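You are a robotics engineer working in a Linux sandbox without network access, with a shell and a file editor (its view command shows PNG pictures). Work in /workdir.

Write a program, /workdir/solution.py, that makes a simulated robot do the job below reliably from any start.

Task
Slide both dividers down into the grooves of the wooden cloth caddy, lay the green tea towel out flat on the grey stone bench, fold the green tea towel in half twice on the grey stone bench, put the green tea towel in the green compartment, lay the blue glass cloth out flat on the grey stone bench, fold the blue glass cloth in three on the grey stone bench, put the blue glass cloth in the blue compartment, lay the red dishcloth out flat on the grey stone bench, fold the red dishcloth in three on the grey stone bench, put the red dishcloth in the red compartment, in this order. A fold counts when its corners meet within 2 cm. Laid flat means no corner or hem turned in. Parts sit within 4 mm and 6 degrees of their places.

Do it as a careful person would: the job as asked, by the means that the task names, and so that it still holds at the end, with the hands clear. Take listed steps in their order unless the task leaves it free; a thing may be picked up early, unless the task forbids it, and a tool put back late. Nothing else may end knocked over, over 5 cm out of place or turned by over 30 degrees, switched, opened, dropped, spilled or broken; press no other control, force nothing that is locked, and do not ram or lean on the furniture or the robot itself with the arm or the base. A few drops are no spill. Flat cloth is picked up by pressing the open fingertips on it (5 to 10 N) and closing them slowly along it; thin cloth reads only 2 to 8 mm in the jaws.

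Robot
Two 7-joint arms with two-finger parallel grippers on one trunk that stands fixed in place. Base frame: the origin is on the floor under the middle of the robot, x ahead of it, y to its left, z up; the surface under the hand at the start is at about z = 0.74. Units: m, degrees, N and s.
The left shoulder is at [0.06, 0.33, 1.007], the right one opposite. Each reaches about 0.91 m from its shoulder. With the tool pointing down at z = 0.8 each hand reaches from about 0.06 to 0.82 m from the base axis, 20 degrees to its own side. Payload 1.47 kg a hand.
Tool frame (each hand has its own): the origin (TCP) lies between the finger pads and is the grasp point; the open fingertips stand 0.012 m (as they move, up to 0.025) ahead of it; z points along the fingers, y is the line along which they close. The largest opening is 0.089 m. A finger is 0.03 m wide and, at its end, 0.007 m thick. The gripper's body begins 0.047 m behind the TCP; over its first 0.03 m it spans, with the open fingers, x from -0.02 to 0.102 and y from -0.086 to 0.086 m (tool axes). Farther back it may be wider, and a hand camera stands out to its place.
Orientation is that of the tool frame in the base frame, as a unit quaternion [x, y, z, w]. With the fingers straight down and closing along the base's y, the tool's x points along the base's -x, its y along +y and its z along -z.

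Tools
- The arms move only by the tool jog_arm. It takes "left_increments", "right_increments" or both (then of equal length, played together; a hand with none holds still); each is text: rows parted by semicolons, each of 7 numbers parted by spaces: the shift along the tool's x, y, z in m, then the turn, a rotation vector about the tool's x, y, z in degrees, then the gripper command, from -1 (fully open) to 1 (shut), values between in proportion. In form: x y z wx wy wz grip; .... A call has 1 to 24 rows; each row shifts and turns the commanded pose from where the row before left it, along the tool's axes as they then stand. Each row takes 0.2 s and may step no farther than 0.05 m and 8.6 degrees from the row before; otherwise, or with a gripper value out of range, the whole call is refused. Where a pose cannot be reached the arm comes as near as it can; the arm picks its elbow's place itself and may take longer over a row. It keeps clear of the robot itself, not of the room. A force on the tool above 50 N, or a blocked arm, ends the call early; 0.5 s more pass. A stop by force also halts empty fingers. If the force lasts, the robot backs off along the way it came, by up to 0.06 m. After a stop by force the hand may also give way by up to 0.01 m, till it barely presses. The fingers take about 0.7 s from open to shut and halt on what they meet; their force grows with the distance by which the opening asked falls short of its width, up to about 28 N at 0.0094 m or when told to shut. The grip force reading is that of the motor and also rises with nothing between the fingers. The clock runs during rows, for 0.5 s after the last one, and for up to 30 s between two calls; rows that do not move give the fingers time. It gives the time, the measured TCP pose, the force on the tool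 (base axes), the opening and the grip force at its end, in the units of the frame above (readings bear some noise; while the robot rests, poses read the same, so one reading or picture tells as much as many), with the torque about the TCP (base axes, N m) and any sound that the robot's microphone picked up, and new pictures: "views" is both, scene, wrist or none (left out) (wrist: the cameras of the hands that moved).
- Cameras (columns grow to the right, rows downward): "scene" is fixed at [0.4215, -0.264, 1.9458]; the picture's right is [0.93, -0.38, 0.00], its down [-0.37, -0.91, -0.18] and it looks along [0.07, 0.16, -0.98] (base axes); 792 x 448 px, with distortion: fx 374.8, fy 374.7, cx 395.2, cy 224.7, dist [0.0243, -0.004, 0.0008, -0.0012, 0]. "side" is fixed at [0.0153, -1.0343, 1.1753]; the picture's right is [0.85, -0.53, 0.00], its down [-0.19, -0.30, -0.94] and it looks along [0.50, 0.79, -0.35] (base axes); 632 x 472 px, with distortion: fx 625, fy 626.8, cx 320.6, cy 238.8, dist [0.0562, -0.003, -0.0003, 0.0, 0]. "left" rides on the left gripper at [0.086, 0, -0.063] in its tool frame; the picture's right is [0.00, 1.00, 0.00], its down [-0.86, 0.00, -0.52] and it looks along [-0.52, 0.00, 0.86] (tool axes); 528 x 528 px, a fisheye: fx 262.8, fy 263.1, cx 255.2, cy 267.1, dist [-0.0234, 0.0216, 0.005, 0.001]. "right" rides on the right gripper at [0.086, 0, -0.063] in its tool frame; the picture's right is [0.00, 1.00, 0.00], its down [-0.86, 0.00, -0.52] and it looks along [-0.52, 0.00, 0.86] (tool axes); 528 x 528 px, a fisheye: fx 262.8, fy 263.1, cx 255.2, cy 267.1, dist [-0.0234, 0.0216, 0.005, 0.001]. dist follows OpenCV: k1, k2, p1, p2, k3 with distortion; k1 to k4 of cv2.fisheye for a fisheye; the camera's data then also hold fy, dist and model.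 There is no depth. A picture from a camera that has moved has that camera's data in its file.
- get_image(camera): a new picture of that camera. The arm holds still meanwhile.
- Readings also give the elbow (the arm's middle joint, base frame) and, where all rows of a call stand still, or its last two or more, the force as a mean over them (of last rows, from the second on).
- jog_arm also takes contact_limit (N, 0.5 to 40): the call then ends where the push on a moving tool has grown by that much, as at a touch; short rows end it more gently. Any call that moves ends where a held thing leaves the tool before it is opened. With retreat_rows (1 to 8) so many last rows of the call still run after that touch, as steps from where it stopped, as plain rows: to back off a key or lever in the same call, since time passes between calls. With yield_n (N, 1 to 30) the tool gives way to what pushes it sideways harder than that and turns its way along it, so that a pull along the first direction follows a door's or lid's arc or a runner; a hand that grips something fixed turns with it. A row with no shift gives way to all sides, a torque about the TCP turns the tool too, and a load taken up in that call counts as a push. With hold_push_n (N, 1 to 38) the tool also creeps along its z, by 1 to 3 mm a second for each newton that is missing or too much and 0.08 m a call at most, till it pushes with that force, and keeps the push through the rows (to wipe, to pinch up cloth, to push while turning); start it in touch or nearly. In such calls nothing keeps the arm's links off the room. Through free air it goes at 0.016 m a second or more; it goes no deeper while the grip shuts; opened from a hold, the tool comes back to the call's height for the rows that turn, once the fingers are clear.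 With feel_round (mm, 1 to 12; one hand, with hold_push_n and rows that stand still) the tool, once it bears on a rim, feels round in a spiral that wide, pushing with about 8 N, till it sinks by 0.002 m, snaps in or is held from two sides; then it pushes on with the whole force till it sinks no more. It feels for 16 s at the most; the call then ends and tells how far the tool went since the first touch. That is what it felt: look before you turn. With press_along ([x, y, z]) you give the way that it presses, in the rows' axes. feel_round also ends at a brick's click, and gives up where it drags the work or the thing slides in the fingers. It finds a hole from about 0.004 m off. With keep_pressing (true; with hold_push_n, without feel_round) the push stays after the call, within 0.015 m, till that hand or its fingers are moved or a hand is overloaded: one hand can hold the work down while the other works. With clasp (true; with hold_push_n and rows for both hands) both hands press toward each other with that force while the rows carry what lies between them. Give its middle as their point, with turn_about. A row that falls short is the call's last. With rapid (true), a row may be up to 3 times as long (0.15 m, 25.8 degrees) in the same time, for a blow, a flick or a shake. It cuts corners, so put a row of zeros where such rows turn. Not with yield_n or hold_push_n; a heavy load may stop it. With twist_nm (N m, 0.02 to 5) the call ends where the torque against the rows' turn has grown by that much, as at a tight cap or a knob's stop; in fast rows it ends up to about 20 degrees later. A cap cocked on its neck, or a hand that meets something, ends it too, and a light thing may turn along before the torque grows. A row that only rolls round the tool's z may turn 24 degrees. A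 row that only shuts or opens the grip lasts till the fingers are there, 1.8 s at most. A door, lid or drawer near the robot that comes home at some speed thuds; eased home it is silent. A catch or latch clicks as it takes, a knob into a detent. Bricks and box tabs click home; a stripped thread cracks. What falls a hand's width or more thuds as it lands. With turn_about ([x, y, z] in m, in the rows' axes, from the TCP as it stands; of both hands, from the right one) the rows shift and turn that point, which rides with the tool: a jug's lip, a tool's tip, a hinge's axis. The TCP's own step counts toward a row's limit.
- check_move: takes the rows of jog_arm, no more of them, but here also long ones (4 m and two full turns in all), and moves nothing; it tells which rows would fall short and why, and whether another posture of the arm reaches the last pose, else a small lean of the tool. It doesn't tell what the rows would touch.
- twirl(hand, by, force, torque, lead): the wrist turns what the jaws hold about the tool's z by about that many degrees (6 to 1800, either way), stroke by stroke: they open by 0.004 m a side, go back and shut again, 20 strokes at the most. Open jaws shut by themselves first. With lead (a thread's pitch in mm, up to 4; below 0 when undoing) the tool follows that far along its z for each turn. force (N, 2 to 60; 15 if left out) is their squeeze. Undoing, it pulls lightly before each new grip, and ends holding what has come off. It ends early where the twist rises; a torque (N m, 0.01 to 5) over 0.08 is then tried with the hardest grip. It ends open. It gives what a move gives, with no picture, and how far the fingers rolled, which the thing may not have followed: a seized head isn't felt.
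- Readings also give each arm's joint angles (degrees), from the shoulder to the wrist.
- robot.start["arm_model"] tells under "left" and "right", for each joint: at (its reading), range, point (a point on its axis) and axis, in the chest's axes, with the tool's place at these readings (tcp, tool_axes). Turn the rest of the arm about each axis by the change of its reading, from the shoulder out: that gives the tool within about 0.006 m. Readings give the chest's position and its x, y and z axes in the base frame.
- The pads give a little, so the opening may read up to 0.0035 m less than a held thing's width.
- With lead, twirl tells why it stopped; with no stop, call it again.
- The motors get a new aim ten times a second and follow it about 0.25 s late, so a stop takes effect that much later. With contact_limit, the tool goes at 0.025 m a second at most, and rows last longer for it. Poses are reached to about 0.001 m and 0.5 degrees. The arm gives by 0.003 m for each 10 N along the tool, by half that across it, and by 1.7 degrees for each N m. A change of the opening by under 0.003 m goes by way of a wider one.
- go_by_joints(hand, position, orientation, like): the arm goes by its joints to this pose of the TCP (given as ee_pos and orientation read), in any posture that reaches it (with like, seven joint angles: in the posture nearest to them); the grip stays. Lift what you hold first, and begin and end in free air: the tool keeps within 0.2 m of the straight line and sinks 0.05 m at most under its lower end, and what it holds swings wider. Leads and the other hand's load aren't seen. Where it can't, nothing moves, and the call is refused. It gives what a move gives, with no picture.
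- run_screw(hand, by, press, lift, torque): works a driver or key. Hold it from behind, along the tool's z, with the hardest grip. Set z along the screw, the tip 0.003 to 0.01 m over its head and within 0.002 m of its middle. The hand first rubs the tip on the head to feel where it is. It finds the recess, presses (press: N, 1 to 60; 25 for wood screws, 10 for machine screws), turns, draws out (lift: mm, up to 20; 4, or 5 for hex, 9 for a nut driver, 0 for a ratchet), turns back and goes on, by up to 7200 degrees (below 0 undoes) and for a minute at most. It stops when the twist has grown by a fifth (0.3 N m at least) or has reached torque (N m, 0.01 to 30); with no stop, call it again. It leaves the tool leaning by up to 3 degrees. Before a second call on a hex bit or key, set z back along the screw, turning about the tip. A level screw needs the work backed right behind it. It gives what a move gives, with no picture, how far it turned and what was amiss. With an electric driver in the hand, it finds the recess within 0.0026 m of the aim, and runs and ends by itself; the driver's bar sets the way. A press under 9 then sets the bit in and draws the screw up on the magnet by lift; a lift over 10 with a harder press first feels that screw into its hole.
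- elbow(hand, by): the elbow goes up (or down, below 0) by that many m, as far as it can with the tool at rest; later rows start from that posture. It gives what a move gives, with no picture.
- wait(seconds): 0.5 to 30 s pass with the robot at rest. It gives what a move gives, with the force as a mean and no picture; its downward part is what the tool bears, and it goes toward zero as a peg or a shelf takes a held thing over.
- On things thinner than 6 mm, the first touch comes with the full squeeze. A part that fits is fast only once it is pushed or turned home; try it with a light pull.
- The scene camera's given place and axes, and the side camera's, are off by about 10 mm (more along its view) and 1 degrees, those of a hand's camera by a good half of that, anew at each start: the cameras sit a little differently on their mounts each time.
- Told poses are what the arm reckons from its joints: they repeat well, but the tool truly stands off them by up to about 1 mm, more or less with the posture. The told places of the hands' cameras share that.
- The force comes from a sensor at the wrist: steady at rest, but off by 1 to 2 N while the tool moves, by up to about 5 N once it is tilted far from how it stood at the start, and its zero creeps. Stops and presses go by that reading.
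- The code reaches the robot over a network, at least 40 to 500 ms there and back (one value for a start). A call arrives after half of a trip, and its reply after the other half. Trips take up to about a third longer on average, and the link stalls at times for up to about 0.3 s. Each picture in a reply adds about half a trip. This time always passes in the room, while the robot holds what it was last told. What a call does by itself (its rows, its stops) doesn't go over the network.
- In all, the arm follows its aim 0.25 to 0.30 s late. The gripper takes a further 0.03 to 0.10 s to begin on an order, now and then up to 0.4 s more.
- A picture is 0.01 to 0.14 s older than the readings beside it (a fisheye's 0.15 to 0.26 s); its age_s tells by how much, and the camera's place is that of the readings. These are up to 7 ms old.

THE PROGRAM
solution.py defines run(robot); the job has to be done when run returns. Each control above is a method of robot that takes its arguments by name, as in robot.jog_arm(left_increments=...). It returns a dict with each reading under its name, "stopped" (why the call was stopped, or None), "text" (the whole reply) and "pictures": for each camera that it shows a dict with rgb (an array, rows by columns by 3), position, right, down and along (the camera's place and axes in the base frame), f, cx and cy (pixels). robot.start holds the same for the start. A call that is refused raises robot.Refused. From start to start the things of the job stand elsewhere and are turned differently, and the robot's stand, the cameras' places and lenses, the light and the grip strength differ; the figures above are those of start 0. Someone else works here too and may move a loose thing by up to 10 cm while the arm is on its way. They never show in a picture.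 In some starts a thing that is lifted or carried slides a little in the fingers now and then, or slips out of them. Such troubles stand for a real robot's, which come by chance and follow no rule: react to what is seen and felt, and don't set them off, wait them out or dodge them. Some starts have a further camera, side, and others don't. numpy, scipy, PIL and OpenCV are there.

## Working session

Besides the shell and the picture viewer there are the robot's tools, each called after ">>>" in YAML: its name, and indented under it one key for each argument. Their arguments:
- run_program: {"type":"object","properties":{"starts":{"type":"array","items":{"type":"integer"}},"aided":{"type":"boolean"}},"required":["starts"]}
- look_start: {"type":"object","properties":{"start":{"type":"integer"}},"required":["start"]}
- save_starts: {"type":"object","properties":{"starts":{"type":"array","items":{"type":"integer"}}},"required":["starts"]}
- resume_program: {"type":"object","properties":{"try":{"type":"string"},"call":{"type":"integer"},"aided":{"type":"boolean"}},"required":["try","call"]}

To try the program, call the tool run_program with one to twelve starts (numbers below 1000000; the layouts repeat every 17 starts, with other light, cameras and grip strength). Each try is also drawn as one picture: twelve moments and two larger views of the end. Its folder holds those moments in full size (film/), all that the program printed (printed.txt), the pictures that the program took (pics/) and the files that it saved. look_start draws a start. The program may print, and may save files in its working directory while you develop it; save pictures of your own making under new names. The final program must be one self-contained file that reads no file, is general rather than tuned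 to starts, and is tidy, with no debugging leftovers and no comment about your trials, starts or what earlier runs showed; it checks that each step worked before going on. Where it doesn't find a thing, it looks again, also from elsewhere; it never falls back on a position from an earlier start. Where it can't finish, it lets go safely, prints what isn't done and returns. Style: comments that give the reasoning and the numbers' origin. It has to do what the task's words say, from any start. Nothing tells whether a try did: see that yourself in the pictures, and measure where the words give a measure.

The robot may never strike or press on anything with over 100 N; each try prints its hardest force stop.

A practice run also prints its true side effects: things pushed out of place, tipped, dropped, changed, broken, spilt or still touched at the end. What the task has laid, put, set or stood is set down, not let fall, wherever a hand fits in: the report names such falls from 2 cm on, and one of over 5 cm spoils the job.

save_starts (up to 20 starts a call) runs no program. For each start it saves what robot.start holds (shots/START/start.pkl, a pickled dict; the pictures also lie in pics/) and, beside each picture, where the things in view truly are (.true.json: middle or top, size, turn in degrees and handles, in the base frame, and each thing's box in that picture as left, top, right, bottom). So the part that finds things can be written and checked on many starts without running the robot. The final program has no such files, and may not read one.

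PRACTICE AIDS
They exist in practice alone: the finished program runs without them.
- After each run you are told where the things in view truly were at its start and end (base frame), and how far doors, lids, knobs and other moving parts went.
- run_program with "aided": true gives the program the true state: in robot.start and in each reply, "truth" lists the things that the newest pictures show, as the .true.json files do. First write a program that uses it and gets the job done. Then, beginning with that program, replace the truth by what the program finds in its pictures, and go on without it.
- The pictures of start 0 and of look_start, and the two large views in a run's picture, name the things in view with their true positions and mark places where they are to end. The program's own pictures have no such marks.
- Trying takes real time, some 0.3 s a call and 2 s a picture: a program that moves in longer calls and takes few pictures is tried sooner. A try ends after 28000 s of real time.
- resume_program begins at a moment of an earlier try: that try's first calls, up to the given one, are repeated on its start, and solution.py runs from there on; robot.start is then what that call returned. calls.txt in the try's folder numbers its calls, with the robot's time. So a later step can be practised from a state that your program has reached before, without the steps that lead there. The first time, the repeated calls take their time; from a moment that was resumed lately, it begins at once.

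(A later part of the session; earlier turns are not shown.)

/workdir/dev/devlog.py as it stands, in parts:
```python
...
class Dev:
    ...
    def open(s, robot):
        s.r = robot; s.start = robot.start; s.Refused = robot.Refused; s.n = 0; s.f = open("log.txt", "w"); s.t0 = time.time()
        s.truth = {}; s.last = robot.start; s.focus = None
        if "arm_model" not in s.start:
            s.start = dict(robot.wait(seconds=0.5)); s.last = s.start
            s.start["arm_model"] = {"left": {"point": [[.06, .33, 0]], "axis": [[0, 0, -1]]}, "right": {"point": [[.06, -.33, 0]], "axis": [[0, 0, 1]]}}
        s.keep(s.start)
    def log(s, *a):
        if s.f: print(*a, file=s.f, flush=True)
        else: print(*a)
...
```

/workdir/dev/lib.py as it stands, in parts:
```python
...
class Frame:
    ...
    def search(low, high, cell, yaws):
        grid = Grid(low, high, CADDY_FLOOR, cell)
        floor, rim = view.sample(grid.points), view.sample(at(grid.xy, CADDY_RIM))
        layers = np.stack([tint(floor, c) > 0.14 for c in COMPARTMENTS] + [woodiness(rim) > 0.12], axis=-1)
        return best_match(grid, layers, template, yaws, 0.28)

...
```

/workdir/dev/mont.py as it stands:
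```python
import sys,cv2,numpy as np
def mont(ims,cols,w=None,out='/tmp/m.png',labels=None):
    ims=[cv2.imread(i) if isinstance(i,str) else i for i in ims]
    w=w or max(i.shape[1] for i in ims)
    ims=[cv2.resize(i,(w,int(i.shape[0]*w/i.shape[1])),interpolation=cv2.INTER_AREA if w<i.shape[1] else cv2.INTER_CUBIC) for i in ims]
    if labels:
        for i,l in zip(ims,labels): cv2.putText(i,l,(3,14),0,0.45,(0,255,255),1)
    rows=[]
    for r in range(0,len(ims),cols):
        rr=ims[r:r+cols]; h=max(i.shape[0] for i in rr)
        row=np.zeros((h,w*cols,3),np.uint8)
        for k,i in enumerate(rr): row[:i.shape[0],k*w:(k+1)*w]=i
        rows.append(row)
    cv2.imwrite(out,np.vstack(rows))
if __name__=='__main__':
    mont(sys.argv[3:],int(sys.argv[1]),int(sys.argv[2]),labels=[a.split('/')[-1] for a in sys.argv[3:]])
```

>>> run_program:
  starts: [93,94,95,96,97,98,99,100,101,102,103,104]
  aided: true

```text
start 93: the program ran to its end; ended at 2832 s after 1766 calls; force stops 0; side effects: none; picture: runs/036_start93/film.png
truly, at the start (base frame, m): wooden cloth caddy middle [0.544, -0.26, 0.765], turned -95.0 degrees; caddy divider middle [0.535, -0.541, 0.766], turned 0.0 degrees; caddy divider middle [0.535, -0.585, 0.766], turned 0.0 degrees; green tea towel middle [0.726, 0.265, 0.762], its own corners [[0.664, 0.303, 0.741], [0.693, 0.19, 0.741], [0.723, 0.202, 0.774], [0.781, 0.394, 0.741]], 23% lying open; grey stone bench top [0.512, -0.4, 0.74], turned -90.0 degrees; green compartment top [0.663, -0.269, 0.745], turned -95.0 degrees; blue glass cloth middle [0.248, 0.3, 0.718], its own corners [[0.358, 0.332, 0.741], [0.313, 0.187, 0.741], [0.177, 0.248, 0.609], [0.205, 0.31, 0.693]], 44% lying open; blue compartment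 top [0.516, -0.258, 0.745], turned -95.0 degrees; red dishcloth middle [0.5, 0.317, 0.758], its own corners [[0.555, 0.347, 0.741], [0.544, 0.228, 0.764], [0.45, 0.257, 0.741], [0.449, 0.41, 0.742]], 33% lying open; red compartment top [0.397, -0.248, 0.745], turned -95.0 degrees
truly, at the end (base frame, m): wooden cloth caddy middle [0.536, -0.231, 0.765], turned -97.0 degrees; caddy divider middle [0.449, -0.22, 0.767], turned -97.0 degrees; caddy divider middle [0.447, -0.044, 0.742], turned -7.0 degrees; green tea towel middle [0.726, 0.265, 0.762], its own corners [[0.664, 0.303, 0.741], [0.693, 0.19, 0.741], [0.723, 0.202, 0.774], [0.781, 0.394, 0.741]], 23% lying open; grey stone bench top [0.512, -0.4, 0.74], turned -90.0 degrees; green compartment top [0.654, -0.245, 0.745], turned -97.0 degrees; blue glass cloth middle [0.248, 0.3, 0.718], its own corners [[0.358, 0.332, 0.741], [0.313, 0.187, 0.741], [0.177, 0.248, 0.609], [0.205, 0.31, 0.693]], 44% lying open; blue compartment top [0.508, -0.227, 0.745], turned -97.0 degrees; red dishcloth middle [0.5, 0.317, 0.758], its own corners [[0.555, 0.347, 0.741], [0.544, 0.228, 0.764], [0.45, 0.257, 0.741], [0.449, 0.41, 0.742]], 33% lying open; red compartment top [0.39, -0.213, 0.745], turned -97.0 degrees; pink tray middle [0.535, -0.562, 0.749], turned -90.0 degrees
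Not done: setting the dividers, folding and stowing the green cloth, folding and stowing the blue cloth, folding and stowing the red cloth (a divider would not go into its grooves).

start 94: the program ran to its end; ended at 2938 s after 1137 calls; force stops 0; side effects: none; picture: runs/036_start94/film.png
truly, at the start (base frame, m): wooden cloth caddy middle [0.573, -0.252, 0.765], turned 100.0 degrees; caddy divider middle [0.514, -0.501, 0.766], turned 1.0 degrees; caddy divider middle [0.514, -0.545, 0.766], turned 1.0 degrees; green tea towel middle [0.69, 0.319, 0.76], its own corners [[0.761, 0.329, 0.741], [0.648, 0.342, 0.741], [0.67, 0.244, 0.755], [0.745, 0.229, 0.743]], 17% lying open; grey stone bench top [0.562, -0.35, 0.74], turned -90.0 degrees; green compartment top [0.455, -0.272, 0.745], turned 100.0 degrees; blue glass cloth middle [0.343, 0.323, 0.756], its own corners [[0.402, 0.389, 0.744], [0.439, 0.344, 0.759], [0.309, 0.227, 0.741], [0.333, 0.343, 0.781]], 32% lying open; blue compartment top [0.601, -0.247, 0.745], turned 100.0 degrees; red dishcloth middle [0.529, 0.338, 0.757], its own corners [[0.539, 0.346, 0.741], [0.503, 0.308, 0.741], [0.513, 0.406, 0.755], [0.588, 0.378, 0.741]], 21% lying open; red compartment top [0.718, -0.227, 0.745], turned 100.0 degrees; pink tray middle [0.514, -0.523, 0.749], turned -89.0 degrees
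truly, at the end (base frame, m): wooden cloth caddy middle [0.572, -0.264, 0.765], turned 100.0 degrees; caddy divider middle [0.541, -0.27, 0.767], turned -80.0 degrees; caddy divider middle [0.658, -0.251, 0.767], turned -80.0 degrees; green tea towel middle [0.457, -0.287, 0.749], its own corners [[0.374, -0.213, 0.746], [0.385, -0.21, 0.758], [0.379, -0.205, 0.763], [0.39, -0.208, 0.768]], 27% lying open; grey stone bench top [0.562, -0.35, 0.74], turned -90.0 degrees; green compartment top [0.454, -0.285, 0.745], turned 100.0 degrees; blue glass cloth middle [0.409, 0.135, 0.743], its own corners [[0.468, 0.296, 0.741], [0.499, 0.109, 0.743], [0.332, 0.001, 0.741], [0.266, 0.205, 0.741]], 86% lying open; blue compartment top [0.6, -0.259, 0.745], turned 100.0 degrees; red dishcloth middle [0.411, -1.023, 0.755], its own corners [[0.429, -1.025, 0.741], [0.42, -0.943, 0.749], [0.463, -1.079, 0.741], [0.4, -1.029, 0.741]], 23% lying open; red compartment top [0.717, -0.239, 0.745], turned 100.0 degrees; pink tray middle [0.514, -0.526, 0.749], turned -89.0 degrees

start 95: the program ran to its end; ended at 2126 s after 748 calls; force stops 0; side effects: none; picture: runs/036_start95/film.png
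truly, at the start (base frame, m): wooden cloth caddy middle [0.528, -0.267, 0.765], turned -91.0 degrees; caddy divider middle [0.478, -0.5, 0.766], turned 8.0 degrees; caddy divider middle [0.484, -0.543, 0.766], turned 8.0 degrees; green tea towel middle [0.708, 0.344, 0.765], its own corners [[0.629, 0.327, 0.753], [0.699, 0.239, 0.741], [0.798, 0.291, 0.764], [0.687, 0.476, 0.741]], 25% lying open; grey stone bench top [0.512, -0.35, 0.74], turned -90.0 degrees; green compartment top [0.647, -0.268, 0.745], turned -91.0 degrees; blue glass cloth middle [0.308, 0.288, 0.759], its own corners [[0.363, 0.333, 0.741], [0.393, 0.284, 0.762], [0.251, 0.199, 0.741], [0.341, 0.277, 0.762]], 26% lying open; blue compartment top [0.5, -0.266, 0.745], turned -91.0 degrees; red dishcloth middle [0.476, 0.328, 0.757], its own corners [[0.466, 0.343, 0.741], [0.529, 0.261, 0.753], [0.413, 0.277, 0.741], [0.43, 0.446, 0.742]], 33% lying open; red compartment top [0.381, -0.265, 0.745], turned -91.0 degrees
truly, at the end (base frame, m): wooden cloth caddy middle [0.527, -0.262, 0.765], turned -91.0 degrees; caddy divider middle [0.558, -0.263, 0.767], turned 89.0 degrees; caddy divider middle [0.439, -0.261, 0.767], turned 89.0 degrees; green tea towel middle [0.643, -0.266, 0.749], its own corners [[0.587, -0.166, 0.759], [0.587, -0.167, 0.757], [0.588, -0.165, 0.75], [0.583, -0.174, 0.746]], 26% lying open; grey stone bench top [0.512, -0.35, 0.74], turned -90.0 degrees; green compartment top [0.646, -0.263, 0.745], turned -91.0 degrees; blue glass cloth middle [0.497, -0.256, 0.749], its own corners [[0.475, -0.132, 0.758], [0.544, -0.144, 0.748], [0.535, -0.389, 0.753], [0.456, -0.356, 0.761]], 39% lying open; blue compartment top [0.498, -0.262, 0.745], turned -91.0 degrees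; red dishcloth middle [0.376, -0.262, 0.749], its own corners [[0.409, -0.132, 0.749], [0.352, -0.141, 0.755], [0.344, -0.383, 0.755], [0.414, -0.38, 0.746]], 36% lying open; red compartment top [0.379, -0.261, 0.745], turned -91.0 degrees; pink tray middle [0.481, -0.518, 0.749], turned -83.0 degrees
Done.

start 96: the program ran to its end; ended at 1434 s after 635 calls; force stops 1, the hardest at 50 N; side effects: none; picture: runs/036_start96/film.png
truly, at the start (base frame, m): wooden cloth caddy middle [0.618, -0.291, 0.765], turned -90.0 degrees; caddy divider middle [0.547, -0.499, 0.766], turned -1.0 degrees; caddy divider middle [0.547, -0.543, 0.766], turned -1.0 degrees; green tea towel middle [0.804, 0.331, 0.766], its own corners [[0.748, 0.381, 0.751], [0.775, 0.25, 0.741], [0.856, 0.322, 0.79], [0.812, 0.484, 0.742]], 23% lying open; grey stone bench top [0.612, -0.35, 0.74], turned -90.0 degrees; green compartment top [0.737, -0.292, 0.745], turned -90.0 degrees; blue glass cloth middle [0.391, 0.319, 0.758], its own corners [[0.465, 0.354, 0.741], [0.493, 0.304, 0.754], [0.314, 0.243, 0.734], [0.399, 0.318, 0.783]], 28% lying open; blue compartment top [0.59, -0.291, 0.745], turned -90.0 degrees; red dishcloth middle [0.579, 0.338, 0.757], its own corners [[0.589, 0.346, 0.741], [0.553, 0.308, 0.741], [0.563, 0.406, 0.755], [0.638, 0.378, 0.741]], 21% lying open; red compartment top [0.471, -0.291, 0.745], turned -90.0 degrees; pink tray middle [0.547, -0.521, 0.749], turned -91.0 degrees
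truly, at the end (base frame, m): wooden cloth caddy middle [0.621, -0.297, 0.765], turned -89.0 degrees; caddy divider middle [0.652, -0.297, 0.767], turned -89.0 degrees; caddy divider middle [0.533, -0.297, 0.767], turned -89.0 degrees; green tea towel middle [0.738, -0.297, 0.749], its own corners [[0.673, -0.203, 0.746], [0.668, -0.223, 0.749], [0.671, -0.201, 0.753], [0.673, -0.201, 0.747]], 26% lying open; grey stone bench top [0.612, -0.35, 0.74], turned -90.0 degrees; green compartment top [0.74, -0.295, 0.745], turned -89.0 degrees; blue glass cloth middle [0.588, -0.289, 0.75], its own corners [[0.599, -0.159, 0.753], [0.645, -0.398, 0.746], [0.55, -0.406, 0.746], [0.567, -0.168, 0.751]], 37% lying open; blue compartment top [0.593, -0.297, 0.745], turned -89.0 degrees; red dishcloth middle [0.463, -0.292, 0.75], its own corners [[0.52, -0.174, 0.75], [0.432, -0.166, 0.758], [0.427, -0.41, 0.77], [0.499, -0.419, 0.746]], 38% lying open; red compartment top [0.474, -0.299, 0.745], turned -89.0 degrees; pink tray middle [0.547, -0.516, 0.749], turned -91.0 degrees
Done.

start 97: the program ran to its end; ended at 2434 s after 1050 calls; force stops 0; side effects: none; picture: runs/036_start97/film.png
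truly, at the start (base frame, m): wooden cloth caddy middle [0.474, -0.321, 0.765], turned -97.0 degrees; caddy divider middle [0.457, -0.551, 0.766], turned 3.0 degrees; caddy divider middle [0.459, -0.595, 0.766], turned 3.0 degrees; green tea towel middle [0.721, 0.303, 0.762], its own corners [[0.644, 0.34, 0.741], [0.692, 0.211, 0.741], [0.763, 0.34, 0.804], [0.754, 0.438, 0.742]], 24% lying open; grey stone bench top [0.512, -0.4, 0.74], turned -90.0 degrees; green compartment top [0.592, -0.336, 0.745], turned -97.0 degrees; blue glass cloth middle [0.295, 0.266, 0.755], its own corners [[0.373, 0.281, 0.741], [0.387, 0.24, 0.749], [0.223, 0.206, 0.697], [0.328, 0.233, 0.757]], 28% lying open; blue compartment top [0.446, -0.318, 0.745], turned -97.0 degrees; red dishcloth middle [0.476, 0.263, 0.761], its own corners [[0.506, 0.3, 0.741], [0.521, 0.171, 0.757], [0.5, 0.252, 0.796], [0.45, 0.36, 0.741]], 27% lying open; red compartment top [0.328, -0.303, 0.745], turned -97.0 degrees; pink tray middle [0.458, -0.573, 0.749], turned -87.0 degrees
truly, at the end (base frame, m): wooden cloth caddy middle [0.481, -0.323, 0.765], turned -96.0 degrees; caddy divider middle [0.511, -0.327, 0.767], turned 84.0 degrees; caddy divider middle [0.393, -0.314, 0.767], turned 84.0 degrees; green tea towel middle [0.601, -0.341, 0.75], its own corners [[0.543, -0.239, 0.762], [0.563, -0.25, 0.749], [0.559, -0.232, 0.75], [0.538, -0.265, 0.746]], 27% lying open; grey stone bench top [0.512, -0.4, 0.74], turned -90.0 degrees; green compartment top [0.599, -0.335, 0.745], turned -96.0 degrees; blue glass cloth middle [0.453, -0.318, 0.748], its own corners [[0.472, -0.439, 0.765], [0.496, -0.2, 0.752], [0.438, -0.189, 0.746], [0.402, -0.433, 0.748]], 38% lying open; blue compartment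 top [0.452, -0.32, 0.745], turned -96.0 degrees; red dishcloth middle [0.322, -0.308, 0.752], its own corners [[0.329, -0.18, 0.746], [0.315, -0.213, 0.785], [0.29, -0.416, 0.775], [0.344, -0.426, 0.746]], 37% lying open; red compartment top [0.334, -0.308, 0.745], turned -96.0 degrees; pink tray middle [0.458, -0.577, 0.749], turned -86.0 degrees
Done.

start 98: the program ran to its end; ended at 368 s after 194 calls; force stops 0; side effects: none; picture: runs/036_start98/film.png
truly, at the start (base frame, m): wooden cloth caddy middle [0.588, -0.175, 0.765], turned -94.0 degrees; caddy divider middle [0.512, -0.485, 0.766], turned -4.0 degrees; caddy divider middle [0.509, -0.529, 0.766], turned -4.0 degrees; green tea towel middle [0.828, 0.322, 0.764], its own corners [[0.732, 0.35, 0.751], [0.791, 0.249, 0.741], [0.854, 0.267, 0.748], [0.86, 0.455, 0.741]], 22% lying open; grey stone bench top [0.612, -0.35, 0.74], turned -90.0 degrees; green compartment top [0.707, -0.184, 0.745], turned -94.0 degrees; blue glass cloth middle [0.405, 0.293, 0.759], its own corners [[0.485, 0.313, 0.741], [0.485, 0.259, 0.761], [0.315, 0.223, 0.741], [0.444, 0.26, 0.767]], 27% lying open; blue compartment top [0.56, -0.173, 0.745], turned -94.0 degrees; red dishcloth middle [0.575, 0.32, 0.754], its own corners [[0.592, 0.349, 0.741], [0.635, 0.254, 0.741], [0.452, 0.327, 0.749], [0.577, 0.446, 0.741]], 41% lying open; red compartment top [0.441, -0.164, 0.745], turned -94.0 degrees
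truly, at the end (base frame, m): wooden cloth caddy middle [0.586, -0.174, 0.765], turned -94.0 degrees; caddy divider middle [0.617, -0.175, 0.767], turned 86.0 degrees; caddy divider middle [0.498, -0.167, 0.767], turned 86.0 degrees; green tea towel middle [0.656, 0.231, 0.742], its own corners [[0.458, 0.367, 0.742], [0.471, 0.099, 0.751], [0.853, 0.092, 0.746], [0.845, 0.361, 0.741]], 98% lying open; grey stone bench top [0.612, -0.35, 0.74], turned -90.0 degrees; green compartment top [0.705, -0.183, 0.745], turned -94.0 degrees; blue glass cloth middle [0.461, -0.95, 0.75], its own corners [[0.432, -1.013, 0.756], [0.382, -1.005, 0.741], [0.553, -1.038, 0.742], [0.43, -0.909, 0.741]], 33% lying open; blue compartment top [0.558, -0.172, 0.745], turned -94.0 degrees; red dishcloth middle [0.481, -1.024, 0.758], its own corners [[0.605, -1.03, 0.741], [0.418, -1.008, 0.741], [0.429, -0.974, 0.753], [0.49, -0.953, 0.767]], 24% lying open; red compartment top [0.439, -0.163, 0.745], turned -94.0 degrees; pink tray middle [0.511, -0.507, 0.749], turned -94.0 degrees
Not done: folding and stowing the green cloth, folding and stowing the blue cloth, folding and stowing the red cloth (the hands cannot slide it there).

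start 99: the program ran to its end; ended at 2180 s after 959 calls; force stops 0; side effects: none; picture: runs/036_start99/film.png
truly, at the start (base frame, m): wooden cloth caddy middle [0.495, -0.319, 0.765], turned -84.0 degrees; caddy divider middle [0.437, -0.546, 0.766], turned -1.0 degrees; caddy divider middle [0.436, -0.59, 0.766], turned -1.0 degrees; green tea towel middle [0.721, 0.304, 0.77], its own corners [[0.635, 0.351, 0.741], [0.68, 0.237, 0.741], [0.752, 0.226, 0.795], [0.793, 0.411, 0.746]], 21% lying open; grey stone bench top [0.512, -0.4, 0.74], turned -90.0 degrees; green compartment top [0.613, -0.307, 0.745], turned -84.0 degrees; blue glass cloth middle [0.27, 0.293, 0.748], its own corners [[0.359, 0.316, 0.744], [0.328, 0.227, 0.741], [0.224, 0.225, 0.711], [0.186, 0.308, 0.714]], 34% lying open; blue compartment top [0.467, -0.322, 0.745], turned -84.0 degrees; red dishcloth middle [0.478, 0.296, 0.756], its own corners [[0.493, 0.309, 0.741], [0.517, 0.197, 0.763], [0.432, 0.228, 0.741], [0.449, 0.422, 0.741]], 35% lying open; red compartment top [0.348, -0.334, 0.745], turned -84.0 degrees
truly, at the end (base frame, m): wooden cloth caddy middle [0.485, -0.325, 0.765], turned -83.0 degrees; caddy divider middle [0.517, -0.322, 0.767], turned -83.0 degrees; caddy divider middle [0.398, -0.335, 0.767], turned -83.0 degrees; green tea towel middle [0.602, -0.314, 0.749], its own corners [[0.651, -0.212, 0.751], [0.656, -0.22, 0.746], [0.657, -0.213, 0.756], [0.66, -0.212, 0.754]], 26% lying open; grey stone bench top [0.512, -0.4, 0.74], turned -90.0 degrees; green compartment top [0.604, -0.311, 0.745], turned -83.0 degrees; blue glass cloth middle [0.454, -0.333, 0.748], its own corners [[0.422, -0.206, 0.754], [0.436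, -0.451, 0.751], [0.499, -0.458, 0.746], [0.469, -0.212, 0.746]], 39% lying open; blue compartment top [0.457, -0.329, 0.745], turned -83.0 degrees; red dishcloth middle [0.346, -0.349, 0.749], its own corners [[0.3, -0.477, 0.752], [0.288, -0.234, 0.761], [0.369, -0.225, 0.75], [0.38, -0.459, 0.755]], 42% lying open; red compartment top [0.339, -0.343, 0.745], turned -83.0 degrees; pink tray middle [0.437, -0.568, 0.749], turned -91.0 degrees
Done.

start 100: the program ran to its end; ended at 1350 s after 578 calls; force stops 0; side effects: none; picture: runs/036_start100/film.png
truly, at the start (base frame, m): wooden cloth caddy middle [0.64, -0.311, 0.765], turned -82.0 degrees; caddy divider middle [0.51, -0.553, 0.766], turned 0.0 degrees; caddy divider middle [0.51, -0.597, 0.766], turned 0.0 degrees; green tea towel middle [0.818, 0.333, 0.761], its own corners [[0.72, 0.327, 0.741], [0.796, 0.243, 0.744], [0.845, 0.403, 0.788], [0.794, 0.469, 0.741]], 25% lying open; grey stone bench top [0.612, -0.4, 0.74], turned -90.0 degrees; green compartment top [0.758, -0.294, 0.745], turned -82.0 degrees; blue glass cloth middle [0.383, 0.23, 0.759], its own corners [[0.444, 0.271, 0.741], [0.47, 0.24, 0.753], [0.314, 0.137, 0.742], [0.428, 0.216, 0.769]], 25% lying open; blue compartment top [0.612, -0.316, 0.745], turned -82.0 degrees; red dishcloth middle [0.572, 0.242, 0.754], its own corners [[0.575, 0.26, 0.741], [0.637, 0.157, 0.751], [0.512, 0.173, 0.741], [0.542, 0.369, 0.741]], 40% lying open; red compartment top [0.494, -0.333, 0.745], turned -82.0 degrees; pink tray middle [0.51, -0.575, 0.749], turned -90.0 degrees
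truly, at the end (base frame, m): wooden cloth caddy middle [0.642, -0.307, 0.765], turned -83.0 degrees; caddy divider middle [0.673, -0.304, 0.767], turned -83.0 degrees; caddy divider middle [0.555, -0.319, 0.767], turned -83.0 degrees; green tea towel middle [0.769, -0.289, 0.751], its own corners [[0.697, -0.202, 0.758], [0.7, -0.2, 0.758], [0.709, -0.192, 0.747], [0.712, -0.202, 0.746]], 26% lying open; grey stone bench top [0.612, -0.4, 0.74], turned -90.0 degrees; green compartment top [0.76, -0.292, 0.745], turned -83.0 degrees; blue glass cloth middle [0.608, -0.309, 0.75], its own corners [[0.632, -0.181, 0.746], [0.58, -0.186, 0.754], [0.583, -0.427, 0.766], [0.661, -0.424, 0.746]], 37% lying open; blue compartment top [0.614, -0.311, 0.745], turned -83.0 degrees; red dishcloth middle [0.492, -0.32, 0.75], its own corners [[0.512, -0.191, 0.749], [0.426, -0.205, 0.746], [0.454, -0.439, 0.78], [0.559, -0.433, 0.747]], 41% lying open; red compartment top [0.496, -0.326, 0.745], turned -83.0 degrees; pink tray middle [0.51, -0.569, 0.749], turned -91.0 degrees
Done.

start 101: the program ran to its end; ended at 848 s after 397 calls; force stops 0; side effects: none; picture: runs/036_start101/film.png
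truly, at the start (base frame, m): wooden cloth caddy middle [0.418, -0.272, 0.765], turned -179.0 degrees; caddy divider middle [0.444, -0.553, 0.766], turned -3.0 degrees; caddy divider middle [0.442, -0.597, 0.766], turned -3.0 degrees; green tea towel middle [0.714, 0.254, 0.761], its own corners [[0.643, 0.313, 0.742], [0.655, 0.179, 0.743], [0.769, 0.198, 0.756], [0.764, 0.387, 0.743]], 24% lying open; grey stone bench top [0.512, -0.4, 0.74], turned -90.0 degrees; green compartment top [0.42, -0.391, 0.745], turned -179.0 degrees; blue glass cloth middle [0.275, 0.226, 0.758], its own corners [[0.343, 0.28, 0.744], [0.374, 0.246, 0.759], [0.221, 0.141, 0.741], [0.297, 0.235, 0.789]], 29% lying open; blue compartment top [0.418, -0.244, 0.745], turned -179.0 degrees; red dishcloth middle [0.499, 0.241, 0.757], its own corners [[0.475, 0.244, 0.741], [0.522, 0.2, 0.741], [0.405, 0.172, 0.741], [0.457, 0.371, 0.741]], 38% lying open; red compartment top [0.416, -0.125, 0.745], turned -179.0 degrees; pink tray middle [0.443, -0.575, 0.749], turned -93.0 degrees
truly, at the end (base frame, m): wooden cloth caddy middle [0.422, -0.267, 0.765], turned -180.0 degrees; caddy divider middle [0.422, -0.299, 0.767], turned 0.0 degrees; caddy divider middle [0.421, -0.18, 0.767], turned 0.0 degrees; green tea towel middle [0.505, 0.201, 0.742], its own corners [[0.322, 0.049, 0.741], [0.301, 0.319, 0.743], [0.687, 0.355, 0.747], [0.696, 0.095, 0.741]], 97% lying open; grey stone bench top [0.512, -0.4, 0.74], turned -90.0 degrees; green compartment top [0.422, -0.386, 0.745], turned -180.0 degrees; blue glass cloth middle [0.355, -0.758, 0.755], its own corners [[0.362, -0.816, 0.741], [0.347, -0.832, 0.741], [0.33, -0.821, 0.741], [0.35, -0.715, 0.741]], 27% lying open;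 blue compartment top [0.421, -0.239, 0.745], turned -180.0 degrees; red dishcloth middle [0.407, -0.997, 0.756], its own corners [[0.465, -1.031, 0.741], [0.387, -1.016, 0.741], [0.346, -0.948, 0.755], [0.468, -0.984, 0.743]], 25% lying open; red compartment top [0.421, -0.12, 0.745], turned -180.0 degrees; pink tray middle [0.443, -0.572, 0.749], turned -94.0 degrees
Not done: folding and stowing the green cloth, folding and stowing the blue cloth, folding and stowing the red cloth (there is no room for that move).

start 102: the program ran to its end; ended at 2388 s after 1065 calls; force stops 0; side effects: none; picture: runs/036_start102/film.png
truly, at the start (base frame, m): wooden cloth caddy middle [0.546, -0.203, 0.765], turned -163.0 degrees; caddy divider middle [0.486, -0.534, 0.766], turned -7.0 degrees; caddy divider middle [0.48, -0.578, 0.766], turned -7.0 degrees; green tea towel middle [0.763, 0.3, 0.764], its own corners [[0.704, 0.357, 0.743], [0.692, 0.221, 0.741], [0.823, 0.194, 0.78], [0.838, 0.417, 0.741]], 24% lying open; grey stone bench top [0.562, -0.4, 0.74], turned -90.0 degrees; green compartment top [0.58, -0.317, 0.745], turned -163.0 degrees; blue glass cloth middle [0.341, 0.208, 0.757], its own corners [[0.416, 0.229, 0.741], [0.42, 0.175, 0.761], [0.259, 0.141, 0.732], [0.378, 0.173, 0.763]], 28% lying open; blue compartment top [0.537, -0.176, 0.745], turned -163.0 degrees; red dishcloth middle [0.529, 0.288, 0.757], its own corners [[0.539, 0.296, 0.741], [0.503, 0.258, 0.741], [0.513, 0.356, 0.755], [0.588, 0.328, 0.741]], 21% lying open; red compartment top [0.504, -0.062, 0.745], turned -163.0 degrees
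truly, at the end (base frame, m): wooden cloth caddy middle [0.545, -0.205, 0.765], turned -163.0 degrees; caddy divider middle [0.555, -0.235, 0.767], turned 17.0 degrees; caddy divider middle [0.519, -0.121, 0.767], turned 17.0 degrees; green tea towel middle [0.581, -0.315, 0.749], its own corners [[0.687, -0.356, 0.748], [0.693, -0.354, 0.752], [0.689, -0.343, 0.755], [0.688, -0.337, 0.758]], 28% lying open; grey stone bench top [0.562, -0.4, 0.74], turned -90.0 degrees; green compartment top [0.58, -0.319, 0.745], turned -163.0 degrees; blue glass cloth middle [0.553, -0.172, 0.754], its own corners [[0.528, -0.121, 0.746], [0.445, -0.264, 0.748], [0.668, -0.196, 0.752], [0.649, -0.119, 0.746]], 42% lying open; blue compartment top [0.536, -0.178, 0.745], turned -163.0 degrees; red dishcloth middle [0.506, -0.07, 0.749], its own corners [[0.602, 0.025, 0.75], [0.375, -0.073, 0.746], [0.408, -0.136, 0.767], [0.621, -0.055, 0.772]], 38% lying open; red compartment top [0.502, -0.064, 0.745], turned -163.0 degrees
Done.

start 103: the program ran to its end; ended at 1848 s after 765 calls; force stops 0; side effects: none; picture: runs/036_start103/film.png
truly, at the start (base frame, m): wooden cloth caddy middle [0.595, -0.265, 0.765], turned 76.0 degrees; caddy divider middle [0.586, -0.548, 0.766], turned 5.0 degrees; caddy divider middle [0.59, -0.592, 0.766], turned 5.0 degrees; green tea towel middle [0.837, 0.264, 0.765], its own corners [[0.737, 0.308, 0.741], [0.782, 0.184, 0.741], [0.878, 0.181, 0.743], [0.867, 0.36, 0.753]], 22% lying open; grey stone bench top [0.612, -0.4, 0.74], turned -90.0 degrees; green compartment top [0.479, -0.237, 0.745], turned 76.0 degrees; blue glass cloth middle [0.405, 0.259, 0.758], its own corners [[0.474, 0.296,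 0.741], [0.473, 0.211, 0.741], [0.319, 0.181, 0.741], [0.45, 0.27, 0.767]], 27% lying open; blue compartment top [0.622, -0.272, 0.745], turned 76.0 degrees; red dishcloth middle [0.582, 0.325, 0.755], its own corners [[0.579, 0.332, 0.741], [0.631, 0.251, 0.759], [0.476, 0.242, 0.741], [0.53, 0.45, 0.741]], 45% lying open; red compartment top [0.738, -0.3, 0.745], turned 76.0 degrees
truly, at the end (base frame, m): wooden cloth caddy middle [0.595, -0.263, 0.765], turned 76.0 degrees; caddy divider middle [0.564, -0.256, 0.767], turned 76.0 degrees; caddy divider middle [0.68, -0.285, 0.767], turned 76.0 degrees; green tea towel middle [0.47, -0.239, 0.75], its own corners [[0.527, -0.149, 0.748], [0.553, -0.177, 0.746], [0.562, -0.155, 0.758], [0.562, -0.167, 0.746]], 28% lying open; grey stone bench top [0.612, -0.4, 0.74], turned -90.0 degrees; green compartment top [0.48, -0.234, 0.745], turned 76.0 degrees; blue glass cloth middle [0.627, -0.263, 0.749], its own corners [[0.616, -0.128, 0.748], [0.551, -0.367, 0.753], [0.624, -0.389, 0.757], [0.658, -0.155, 0.768]], 40% lying open; blue compartment top [0.623, -0.27, 0.745], turned 76.0 degrees; red dishcloth middle [0.742, -0.293, 0.749], its own corners [[0.732, -0.167, 0.751], [0.677, -0.403, 0.753], [0.737, -0.419, 0.746], [0.816, -0.184, 0.746]], 37% lying open; red compartment top [0.738, -0.299, 0.745], turned 76.0 degrees; pink tray middle [0.588, -0.568, 0.749], turned -86.0 degrees
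Done.

start 104: the program ran to its end; ended at 1461 s after 604 calls; force stops 0; side effects: none; picture: runs/036_start104/film.png
truly, at the start (base frame, m): wooden cloth caddy middle [0.461, -0.295, 0.765], turned 90.0 degrees; caddy divider middle [0.52, -0.55, 0.766], turned 12.0 degrees; caddy divider middle [0.529, -0.593, 0.766], turned 12.0 degrees; green tea towel middle [0.717, 0.273, 0.762], its own corners [[0.648, 0.321, 0.743], [0.676, 0.197, 0.741], [0.795, 0.207, 0.742], [0.762, 0.397, 0.741]], 23% lying open; grey stone bench top [0.512, -0.4, 0.74], turned -90.0 degrees; green compartment top [0.342, -0.295, 0.745], turned 90.0 degrees; blue glass cloth middle [0.308, 0.249, 0.758], its own corners [[0.37, 0.306, 0.741], [0.386, 0.256, 0.747], [0.249, 0.162, 0.741], [0.334, 0.256, 0.772]], 26% lying open; blue compartment top [0.49, -0.295, 0.745], turned 90.0 degrees; red dishcloth middle [0.471, 0.232, 0.755], its own corners [[0.48, 0.26, 0.741], [0.53, 0.171, 0.759], [0.366, 0.251, 0.779], [0.49, 0.352, 0.741]], 38% lying open; red compartment top [0.609, -0.296, 0.745], turned 90.0 degrees; pink tray middle [0.525, -0.572, 0.749], turned -78.0 degrees
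truly, at the end (base frame, m): wooden cloth caddy middle [0.466, -0.304, 0.765], turned 90.0 degrees; caddy divider middle [0.434, -0.304, 0.767], turned 91.0 degrees; caddy divider middle [0.553, -0.303, 0.767], turned 91.0 degrees; green tea towel middle [0.347, -0.309, 0.749], its own corners [[0.281, -0.212, 0.753], [0.283, -0.212, 0.751], [0.284, -0.216, 0.749], [0.286, -0.216, 0.746]], 26% lying open; grey stone bench top [0.512, -0.4, 0.74], turned -90.0 degrees; green compartment top [0.347, -0.304, 0.745], turned 90.0 degrees; blue glass cloth middle [0.498, -0.302, 0.749], its own corners [[0.489, -0.168, 0.761], [0.547, -0.19, 0.746], [0.534, -0.437, 0.746], [0.456, -0.407, 0.764]], 38% lying open; blue compartment top [0.494, -0.304, 0.745], turned 90.0 degrees; red dishcloth middle [0.617, -0.306, 0.749], its own corners [[0.592, -0.175, 0.755], [0.581, -0.42, 0.749], [0.65, -0.435, 0.746], [0.65, -0.188, 0.746]], 37% lying open; red compartment top [0.613, -0.303, 0.745], turned 90.0 degrees; pink tray middle [0.525, -0.574, 0.749], turned -77.0 degrees
Done.
```

```bash
cd /workdir/dev; cat > res.py <<'E'
import sys,glob,re
for d in sorted(glob.glob(f'../runs/{sys.argv[1]}_start*'),key=lambda d:int(d.split('start')[1])):
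    if sys.argv[2:] and d.split('start')[1] not in sys.argv[2:]: continue
    out=[d.split('start')[1]]; n=dict(ONE=0,TWO=0,SWEEP=0); t=0
    for l in open(d+'/log.txt'):
        k=l.split(' ')[0]
        if k in n: n[k]+=1
        m=re.search(r'real \d+/(\d+)',l); t=m[1] if m else t
        if l.startswith('STATE step f') and 'cloth' in l: out.append('\n  '+l.split()[-3][0].upper()+t)
        elif 'FLAT' in l: out.append('(%d/%d/%d)'%tuple(n.values())); n=dict.fromkeys(n,0)
        elif k=='RESULT' and l.split()[2] not in('before','slid'):
            out.append({'s':'S'}.get(l.split()[2][0],'f')+re.search(r'\[.*?\]',l)[0].replace(' ','') if not 'fold384' in l else 'h'+str(sorted(eval(re.search(r'\[.*?\]',l)[0]))[:2]).replace(' ',''))
            if len(eval(out[-1][1:]))==6: out[-1]=out[-1][0]+str(max(eval(out[-1][1:])))
        elif k=='TROUBLE': out.append('!'+l[8:].strip()[-14:].replace(' ','_'))
    s=' '.join(out)+' end'+t; print(re.sub(r'( !\S+)\1+',r'\1+',s))
E
python3 res.py 036
```

```text
93 !of_the_fingers !er_its_grooves !of_the_fingers+ !to_its_grooves !of_the_fingers+ !to_its_grooves !of_the_fingers+ !to_its_grooves !of_the_fingers+ !to_its_grooves !of_the_fingers+ !to_its_grooves !of_the_fingers+ !to_its_grooves !of_the_fingers+ !to_its_grooves !of_the_fingers+ !to_its_grooves !of_the_fingers+ !to_its_grooves !of_the_fingers+ !to_its_grooves end3014
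94 !of_the_fingers 
  G254 (4/12/18) h[12,25] f32 S28 
  B2772 !_for_that_move+ end5212
95 !of_the_fingers 
  G242 !e_measured_one !atch_the_cloth !_for_that_move+ !d_not_lie_flat !_for_that_move+ !e_measured_one !_for_that_move+ (3/6/20) h[8,9] f18 S16 
  B2710 (1/3/0) f[66,82,14,12] S[70,81,8,28] 
  R3442 (1/1/0) f[67,69,10,7] S[57,70,9,3] end3855
96 
  G163 (3/2/8) h[14,16] f24 S23 
  B1332 (1/3/4) f[68,103,16,8] S[32,95,7,3] 
  R2056 !e_measured_one (2/4/2) f[74,75,4,3] S[88,72,-3,-5] end2991
97 
  G211 (4/14/29) h[29,33] f38 S39 
  B3397 (1/2/1) f[75,69,9,6] S[70,59,-3,4] 
  R3916 !_for_that_move (1/5/2) f[96,60,-3,25] S[13,54,33,-9] end4752
98 
  G208 (2/2/0) !slide_it_there (0/0/0) !slide_it_there (0/0/0) !slide_it_there (0/0/0) !slide_it_there (0/0/0) !slide_it_there (0/0/0) !slide_it_there (0/0/0) !slide_it_there (0/0/0) !slide_it_there (0/0/0) !slide_it_there (0/0/0) !slide_it_there end750
99 !er_its_grooves !e_measured_one !er_its_grooves 
  G436 (2/2/2) h[9,14] f14 S12 
  B1337 (1/3/7) f[59,65,14,5] S[46,63,10,13] 
  R2237 !_for_that_move+ (1/8/24) f[78,69,4,-1] S[81,81,14,5] end4009
100 !of_the_fingers 
  G230 (3/2/6) h[7,21] f37 S19 
  B1240 (1/3/4) f[49,77,9,7] S[52,78,2,-2] 
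  R2101 (1/2/4) f[96,105,5,1] S[87,105,0,-10] end2705
101 
  G180 (3/6/11) !_for_that_move (0/0/0) !_for_that_move (0/0/0) !_for_that_move (0/0/0) !_for_that_move (0/0/0) !_for_that_move (0/0/0) !_for_that_move (0/0/0) !_for_that_move (0/0/0) !_for_that_move (0/0/0) !_for_that_move (0/0/0) !_for_that_move end1519
102 
  G223 (3/2/5) h[15,17] f17 S22 
  B1306 (1/1/1) f[112,91,8,6] S[123,79,-112,3] 
  R1772 !of_the_fingers !_for_that_move+ (4/8/31) f[70,80,30,21] !me_out_crooked (0/2/3) f[63,70,8,0] S[81,71,13,-7] end4563
103 
  G241 (3/2/9) h[14,35] f38 S39 
  B1263 !_for_that_move+ (1/5/14) f[95,65,12,9] S[47,76,18,7] 
  R2701 (1/6/5) f[75,68,5,-7] S[85,62,-7,-1] end3824
104 
  G197 (2/2/0) h[11,15] f14 S10 
  B1028 (3/3/9) f[67,75,27,21] S[60,79,17,22] 
  R2156 (1/3/2) f[65,75,6,7] S[58,69,12,13] end2858
```

```bash
cd /workdir/dev; python3 - <<'E'
import glob,cv2
from mont import mont
fs=[f for s in (95,96,97,99,100,102,103,104) for c in 'gbr' for f in sorted(glob.glob(f'../runs/036_start{s}/d*_{c}_stowed.jpg'))[-1:]]
mont(fs,6,250,labels=[f.split('start')[1][:9] for f in fs])
E
```

```text
(no output)
```

View /tmp/m.png

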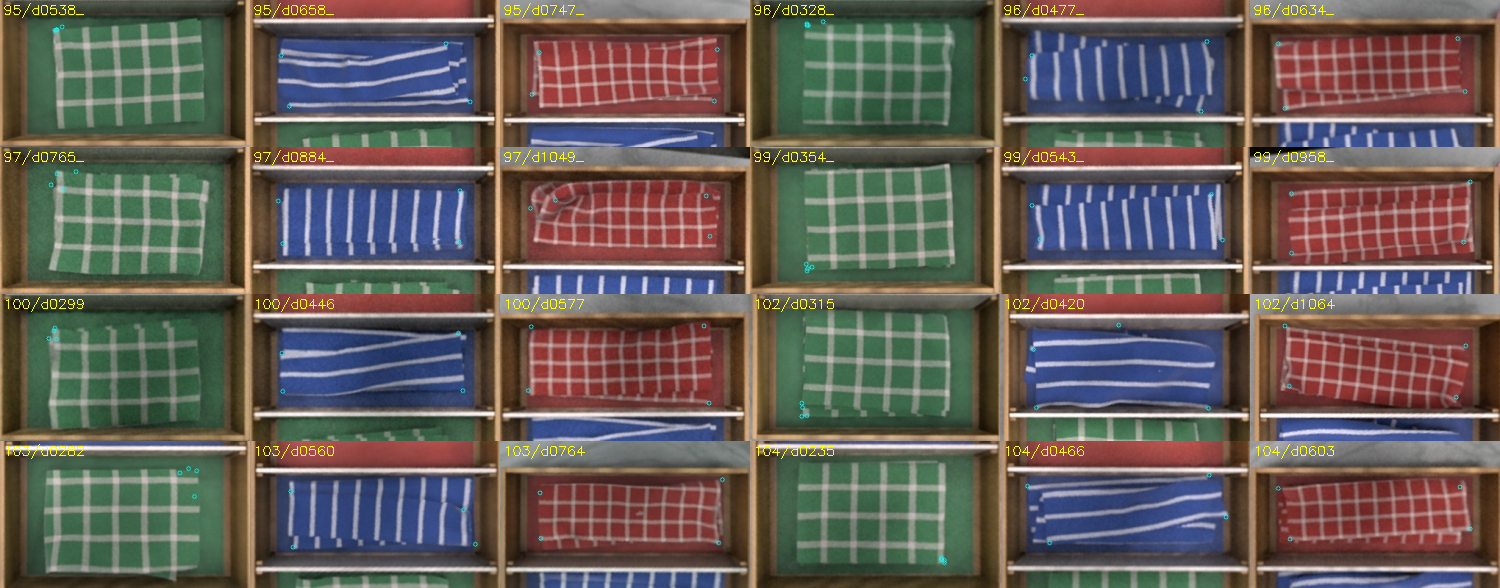

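```bash
cd /workdir/dev; cat > trk.py <<'E'
import sys,glob,re,numpy as np
N=np.linalg.norm
for d in sorted(glob.glob(f'../runs/{sys.argv[1]}_start*'),key=lambda d:int(d.split('start')[1])):
    seq=[]; sc=[]
    for l in open(d+'/log.txt'):
        w=l.split()
        if not w: continue
        if w[0]=='RESULT' and re.match(r'fold2\d\dx',w[2]): seq=[('f',l)]; sc=[]
        elif seq and w[0]=='SCOOP': sc.append(' '.join(w[1:4] if w[1][0] in 'of' else w[1:3]))
        elif seq and (w[0]=='TRACK' or w[0]=='RESULT' and w[2] in('slid','stowed')):
            seq.append((w[2][:2] if w[0]=='RESULT' else 'T',l))
            if w[2]=='stowed':
                C=[np.array(eval(re.findall(r'\[\[.*?\]\]',x)[-1]),float) for _,x in seq]
                c=C[0]; P=[(0,1),(3,2)] if N(c[0]-c[1])+N(c[2]-c[3])<N(c[0]-c[3])+N(c[1]-c[2]) else [(0,3),(1,2)]
                if C[-1][list(P[0]),0].mean()<C[-1][list(P[1]),0].mean(): P=P[::-1]
                print(d.split('start')[1],'head',[round(N(c[P[0][0]]-c[P[0][1]])) for c in C],'foot',[round(N(c[P[1][0]]-c[P[1][1]])) for c in C],'|'.join(sc).replace('overhang','o').replace('first ',''), 'v',C[-1][[*P[0],*P[1]],1].astype(int).tolist()); seq=[]
E
python3 trk.py 036; grep -h -E "RESULT [0-9]+ fold2" ../runs/036_start*/log.txt | sed 's/RESULT [0-9]* //; s/ z .*len/ len/; s/ C .*//' | cut -c1-150
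```

```text
95 head [83, 81, 81, 84, 86, 81, 82, 85] foot [68, 66, 57, 57, 73, 72, 71, 70] o 9 12|3.9 3.3|3.3 27.8 v [-41, 38, -25, 44]
95 head [69, 67, 69, 64, 65, 63, 62, 70] foot [68, 68, 65, 65, 60, 58, 58, 58] o 5 15|o 21 1|3.9 5.5|3.6 27.9 v [37, -33, 29, -28]
96 head [104, 103, 101, 99, 99, 96, 98, 95] foot [70, 69, 72, 72, 49, 52, 33, 33] o 17 5|4.0 22.5|4.0 22.5 v [51, -44, 7, -25]
96 head [75, 75, 78, 73, 73, 70, 65, 72] foot [74, 82, 81, 82, 86, 82, 89, 88] o 6 15|11.6 21.2|11.6 21.2 v [24, -47, 48, -40]
97 head [75, 75, 74, 72, 71, 74, 63, 70] foot [69, 69, 70, 70, 67, 78, 59, 59] o 4 18|o 24 0|4.0 9.6|3.7 28.0 v [29, -41, 32, -27]
97 head [65, 61, 66, 66, 66, 63, 62, 54] foot [96, 94, 95, 95, 87, 80, 53, 36] o 6 16|4.0 6.6|3.7 27.6 v [21, -33, -16, -27]
99 head [65, 66, 64, 62, 63, 61, 60, 65] foot [61, 59, 60, 60, 58, 60, 48, 47] o 11 10|3.6 10.9|3.6 27.6 v [-36, 27, -21, 25]
99 head [78, 77, 77, 80, 81, 82, 83, 81] foot [69, 72, 73, 73, 68, 77, 82, 82] o 6 16|3.9 6.3|3.6 27.7 v [-52, 29, -37, 45]
100 head [77, 81, 80, 80, 81, 77, 76, 78] foot [50, 51, 51, 51, 67, 83, 53, 52] o 11 10|3.6 28.1|3.6 28.1 v [32, -46, 32, -20]
100 head [105, 106, 106, 106, 108, 103, 101, 104] foot [96, 99, 95, 95, 89, 86, 87, 87] o 15 7|3.6 28.1|3.6 28.1 v [48, -56, 32, -55]
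102 head [112, 111, 112, 114, 188, 191, 152, 166] foot [91, 91, 91, 90, 74, 95, 79, 80] o -7 28|o 31 -7|2.1 25.2|2.1 25.2 v [-57, 55, -25, 55]
102 head [70, 72, 79, 77, 77, 76, 72, 71] foot [63, 64, 65, 65, 90, 87, 85, 82] o 6 16|3.2 25.2|3.2 25.2 v [-30, 40, -57, 25]
103 head [96, 97, 97, 97, 90, 92, 54, 50] foot [65, 73, 71, 69, 71, 73, 71, 76] o 16 6|4.0 7.0|3.6 28.5 v [41, -7, 44, -32]
103 head [75, 76, 79, 79, 84, 92, 86, 85] foot [68, 68, 66, 65, 65, 61, 60, 63] o 13 8|4.0 8.8|3.6 28.1 v [38, -47, 33, -30]
104 head [72, 73, 81, 80, 96, 89, 64, 62] foot [77, 78, 78, 81, 78, 77, 75, 82] o 7 15|3.6 10.5|3.2 28.0 v [4, -54, 38, -38]
104 head [65, 65, 65, 65, 79, 72, 60, 60] foot [75, 73, 72, 66, 70, 68, 66, 71] o 4 17|o 22 0|4.0 6.8|3.6 27.9 v [20, -38, 34, -35]
fold239x80 [49, 77, 9, 7] len [82, 250, 78, 237] excess [10, 7] fill 1.03 {'top': 0.07}
fold238x79 [96, 105, 5, 1] len [98, 247, 104, 240] excess [9, 28] fill 1.3 {'top': 0.045}
fold239x80 [112, 91, 8, 6] len [103, 243, 86, 255] excess [19, 25] fill 1.23 {'top': 0.057}
fold238x79 [70, 80, 30, 21] len [90, 285, 71, 250] excess [35, 10] fill 1.05 {'top': 0.045}
fold238x79 [63, 70, 8, 0] len [86, 244, 77, 246] excess [11, 11] fill 1.08 {'top': 0.057}
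fold239x80 [95, 65, 12, 9] len [82, 245, 90, 245] excess [10, 14] fill 1.12 {'top': 0.045}
fold238x79 [75, 68, 5, -7] len [77, 247, 93, 250] excess [13, 12] fill 1.12 {'top': 0.057}
fold239x80 [67, 75, 27, 21] len [83, 276, 78, 249] excess [29, 5] fill 1.1 {'top': 0.057}
fold238x79 [65, 75, 6, 7] len [90, 249, 77, 250] excess [16, 10] fill 1.1 {'top': 0.057}
fold239x80 [66, 82, 14, 12] len [83, 258, 78, 242] excess [16, 5] fill 1.06 {'top': 0.057}
fold238x79 [67, 69, 10, 7] len [89, 259, 70, 244] excess [21, 10] fill 1.07 {'top': 0.07}
fold239x80 [68, 103, 16, 8] len [83, 247, 102, 236] excess [17, 21] fill 1.15 {'top': 0.045}
fold238x79 [74, 75, 4, 3] len [85, 242, 72, 236] excess [4, 6] fill 0.99 {'top': 0.057}
fold239x80 [75, 69, 9, 6] len [91, 250, 89, 248] excess [14, 15] fill 1.17 {'top': 0.057}
fold238x79 [96, 60, -3, 25] len [84, 244, 77, 250] excess [15, 15] fill 1.08 {'top': 0.07}
fold239x80 [59, 65, 14, 5] len [85, 243, 95, 245] excess [8, 15] fill 1.16 {'top': 0.07}
fold238x79 [78, 69, 4, -1] len [84, 245, 90, 248] excess [11, 12] fill 1.14 {'top': 0.07}
```

```bash
cd /workdir/dev; python3 - <<'E'
import glob,cv2,numpy as np
from mont import mont
ims=[];lab=[]
for f in sorted(glob.glob('../runs/036_start*/d*_fold23*.jpg')):
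    d=f.rsplit('/',1)[0]; c=f.split('/')[-1][6]
    g=[x for x in sorted(glob.glob(d+f'/d*_{c}.jpg')) if x<f][-1]
    a,b=cv2.imread(g),cv2.imread(f); W=max(a.shape[1],b.shape[1],340); im=np.zeros((530,W,3),np.uint8); a=a[:350]; b=b[:180]; im[:a.shape[0],:a.shape[1]]=a; im[350:350+b.shape[0],:b.shape[1]]=b
    ims.append(im); lab.append(f.split('start')[1][:9])
mont(ims,6,280,labels=lab)
E
```

```text
(no output)
```

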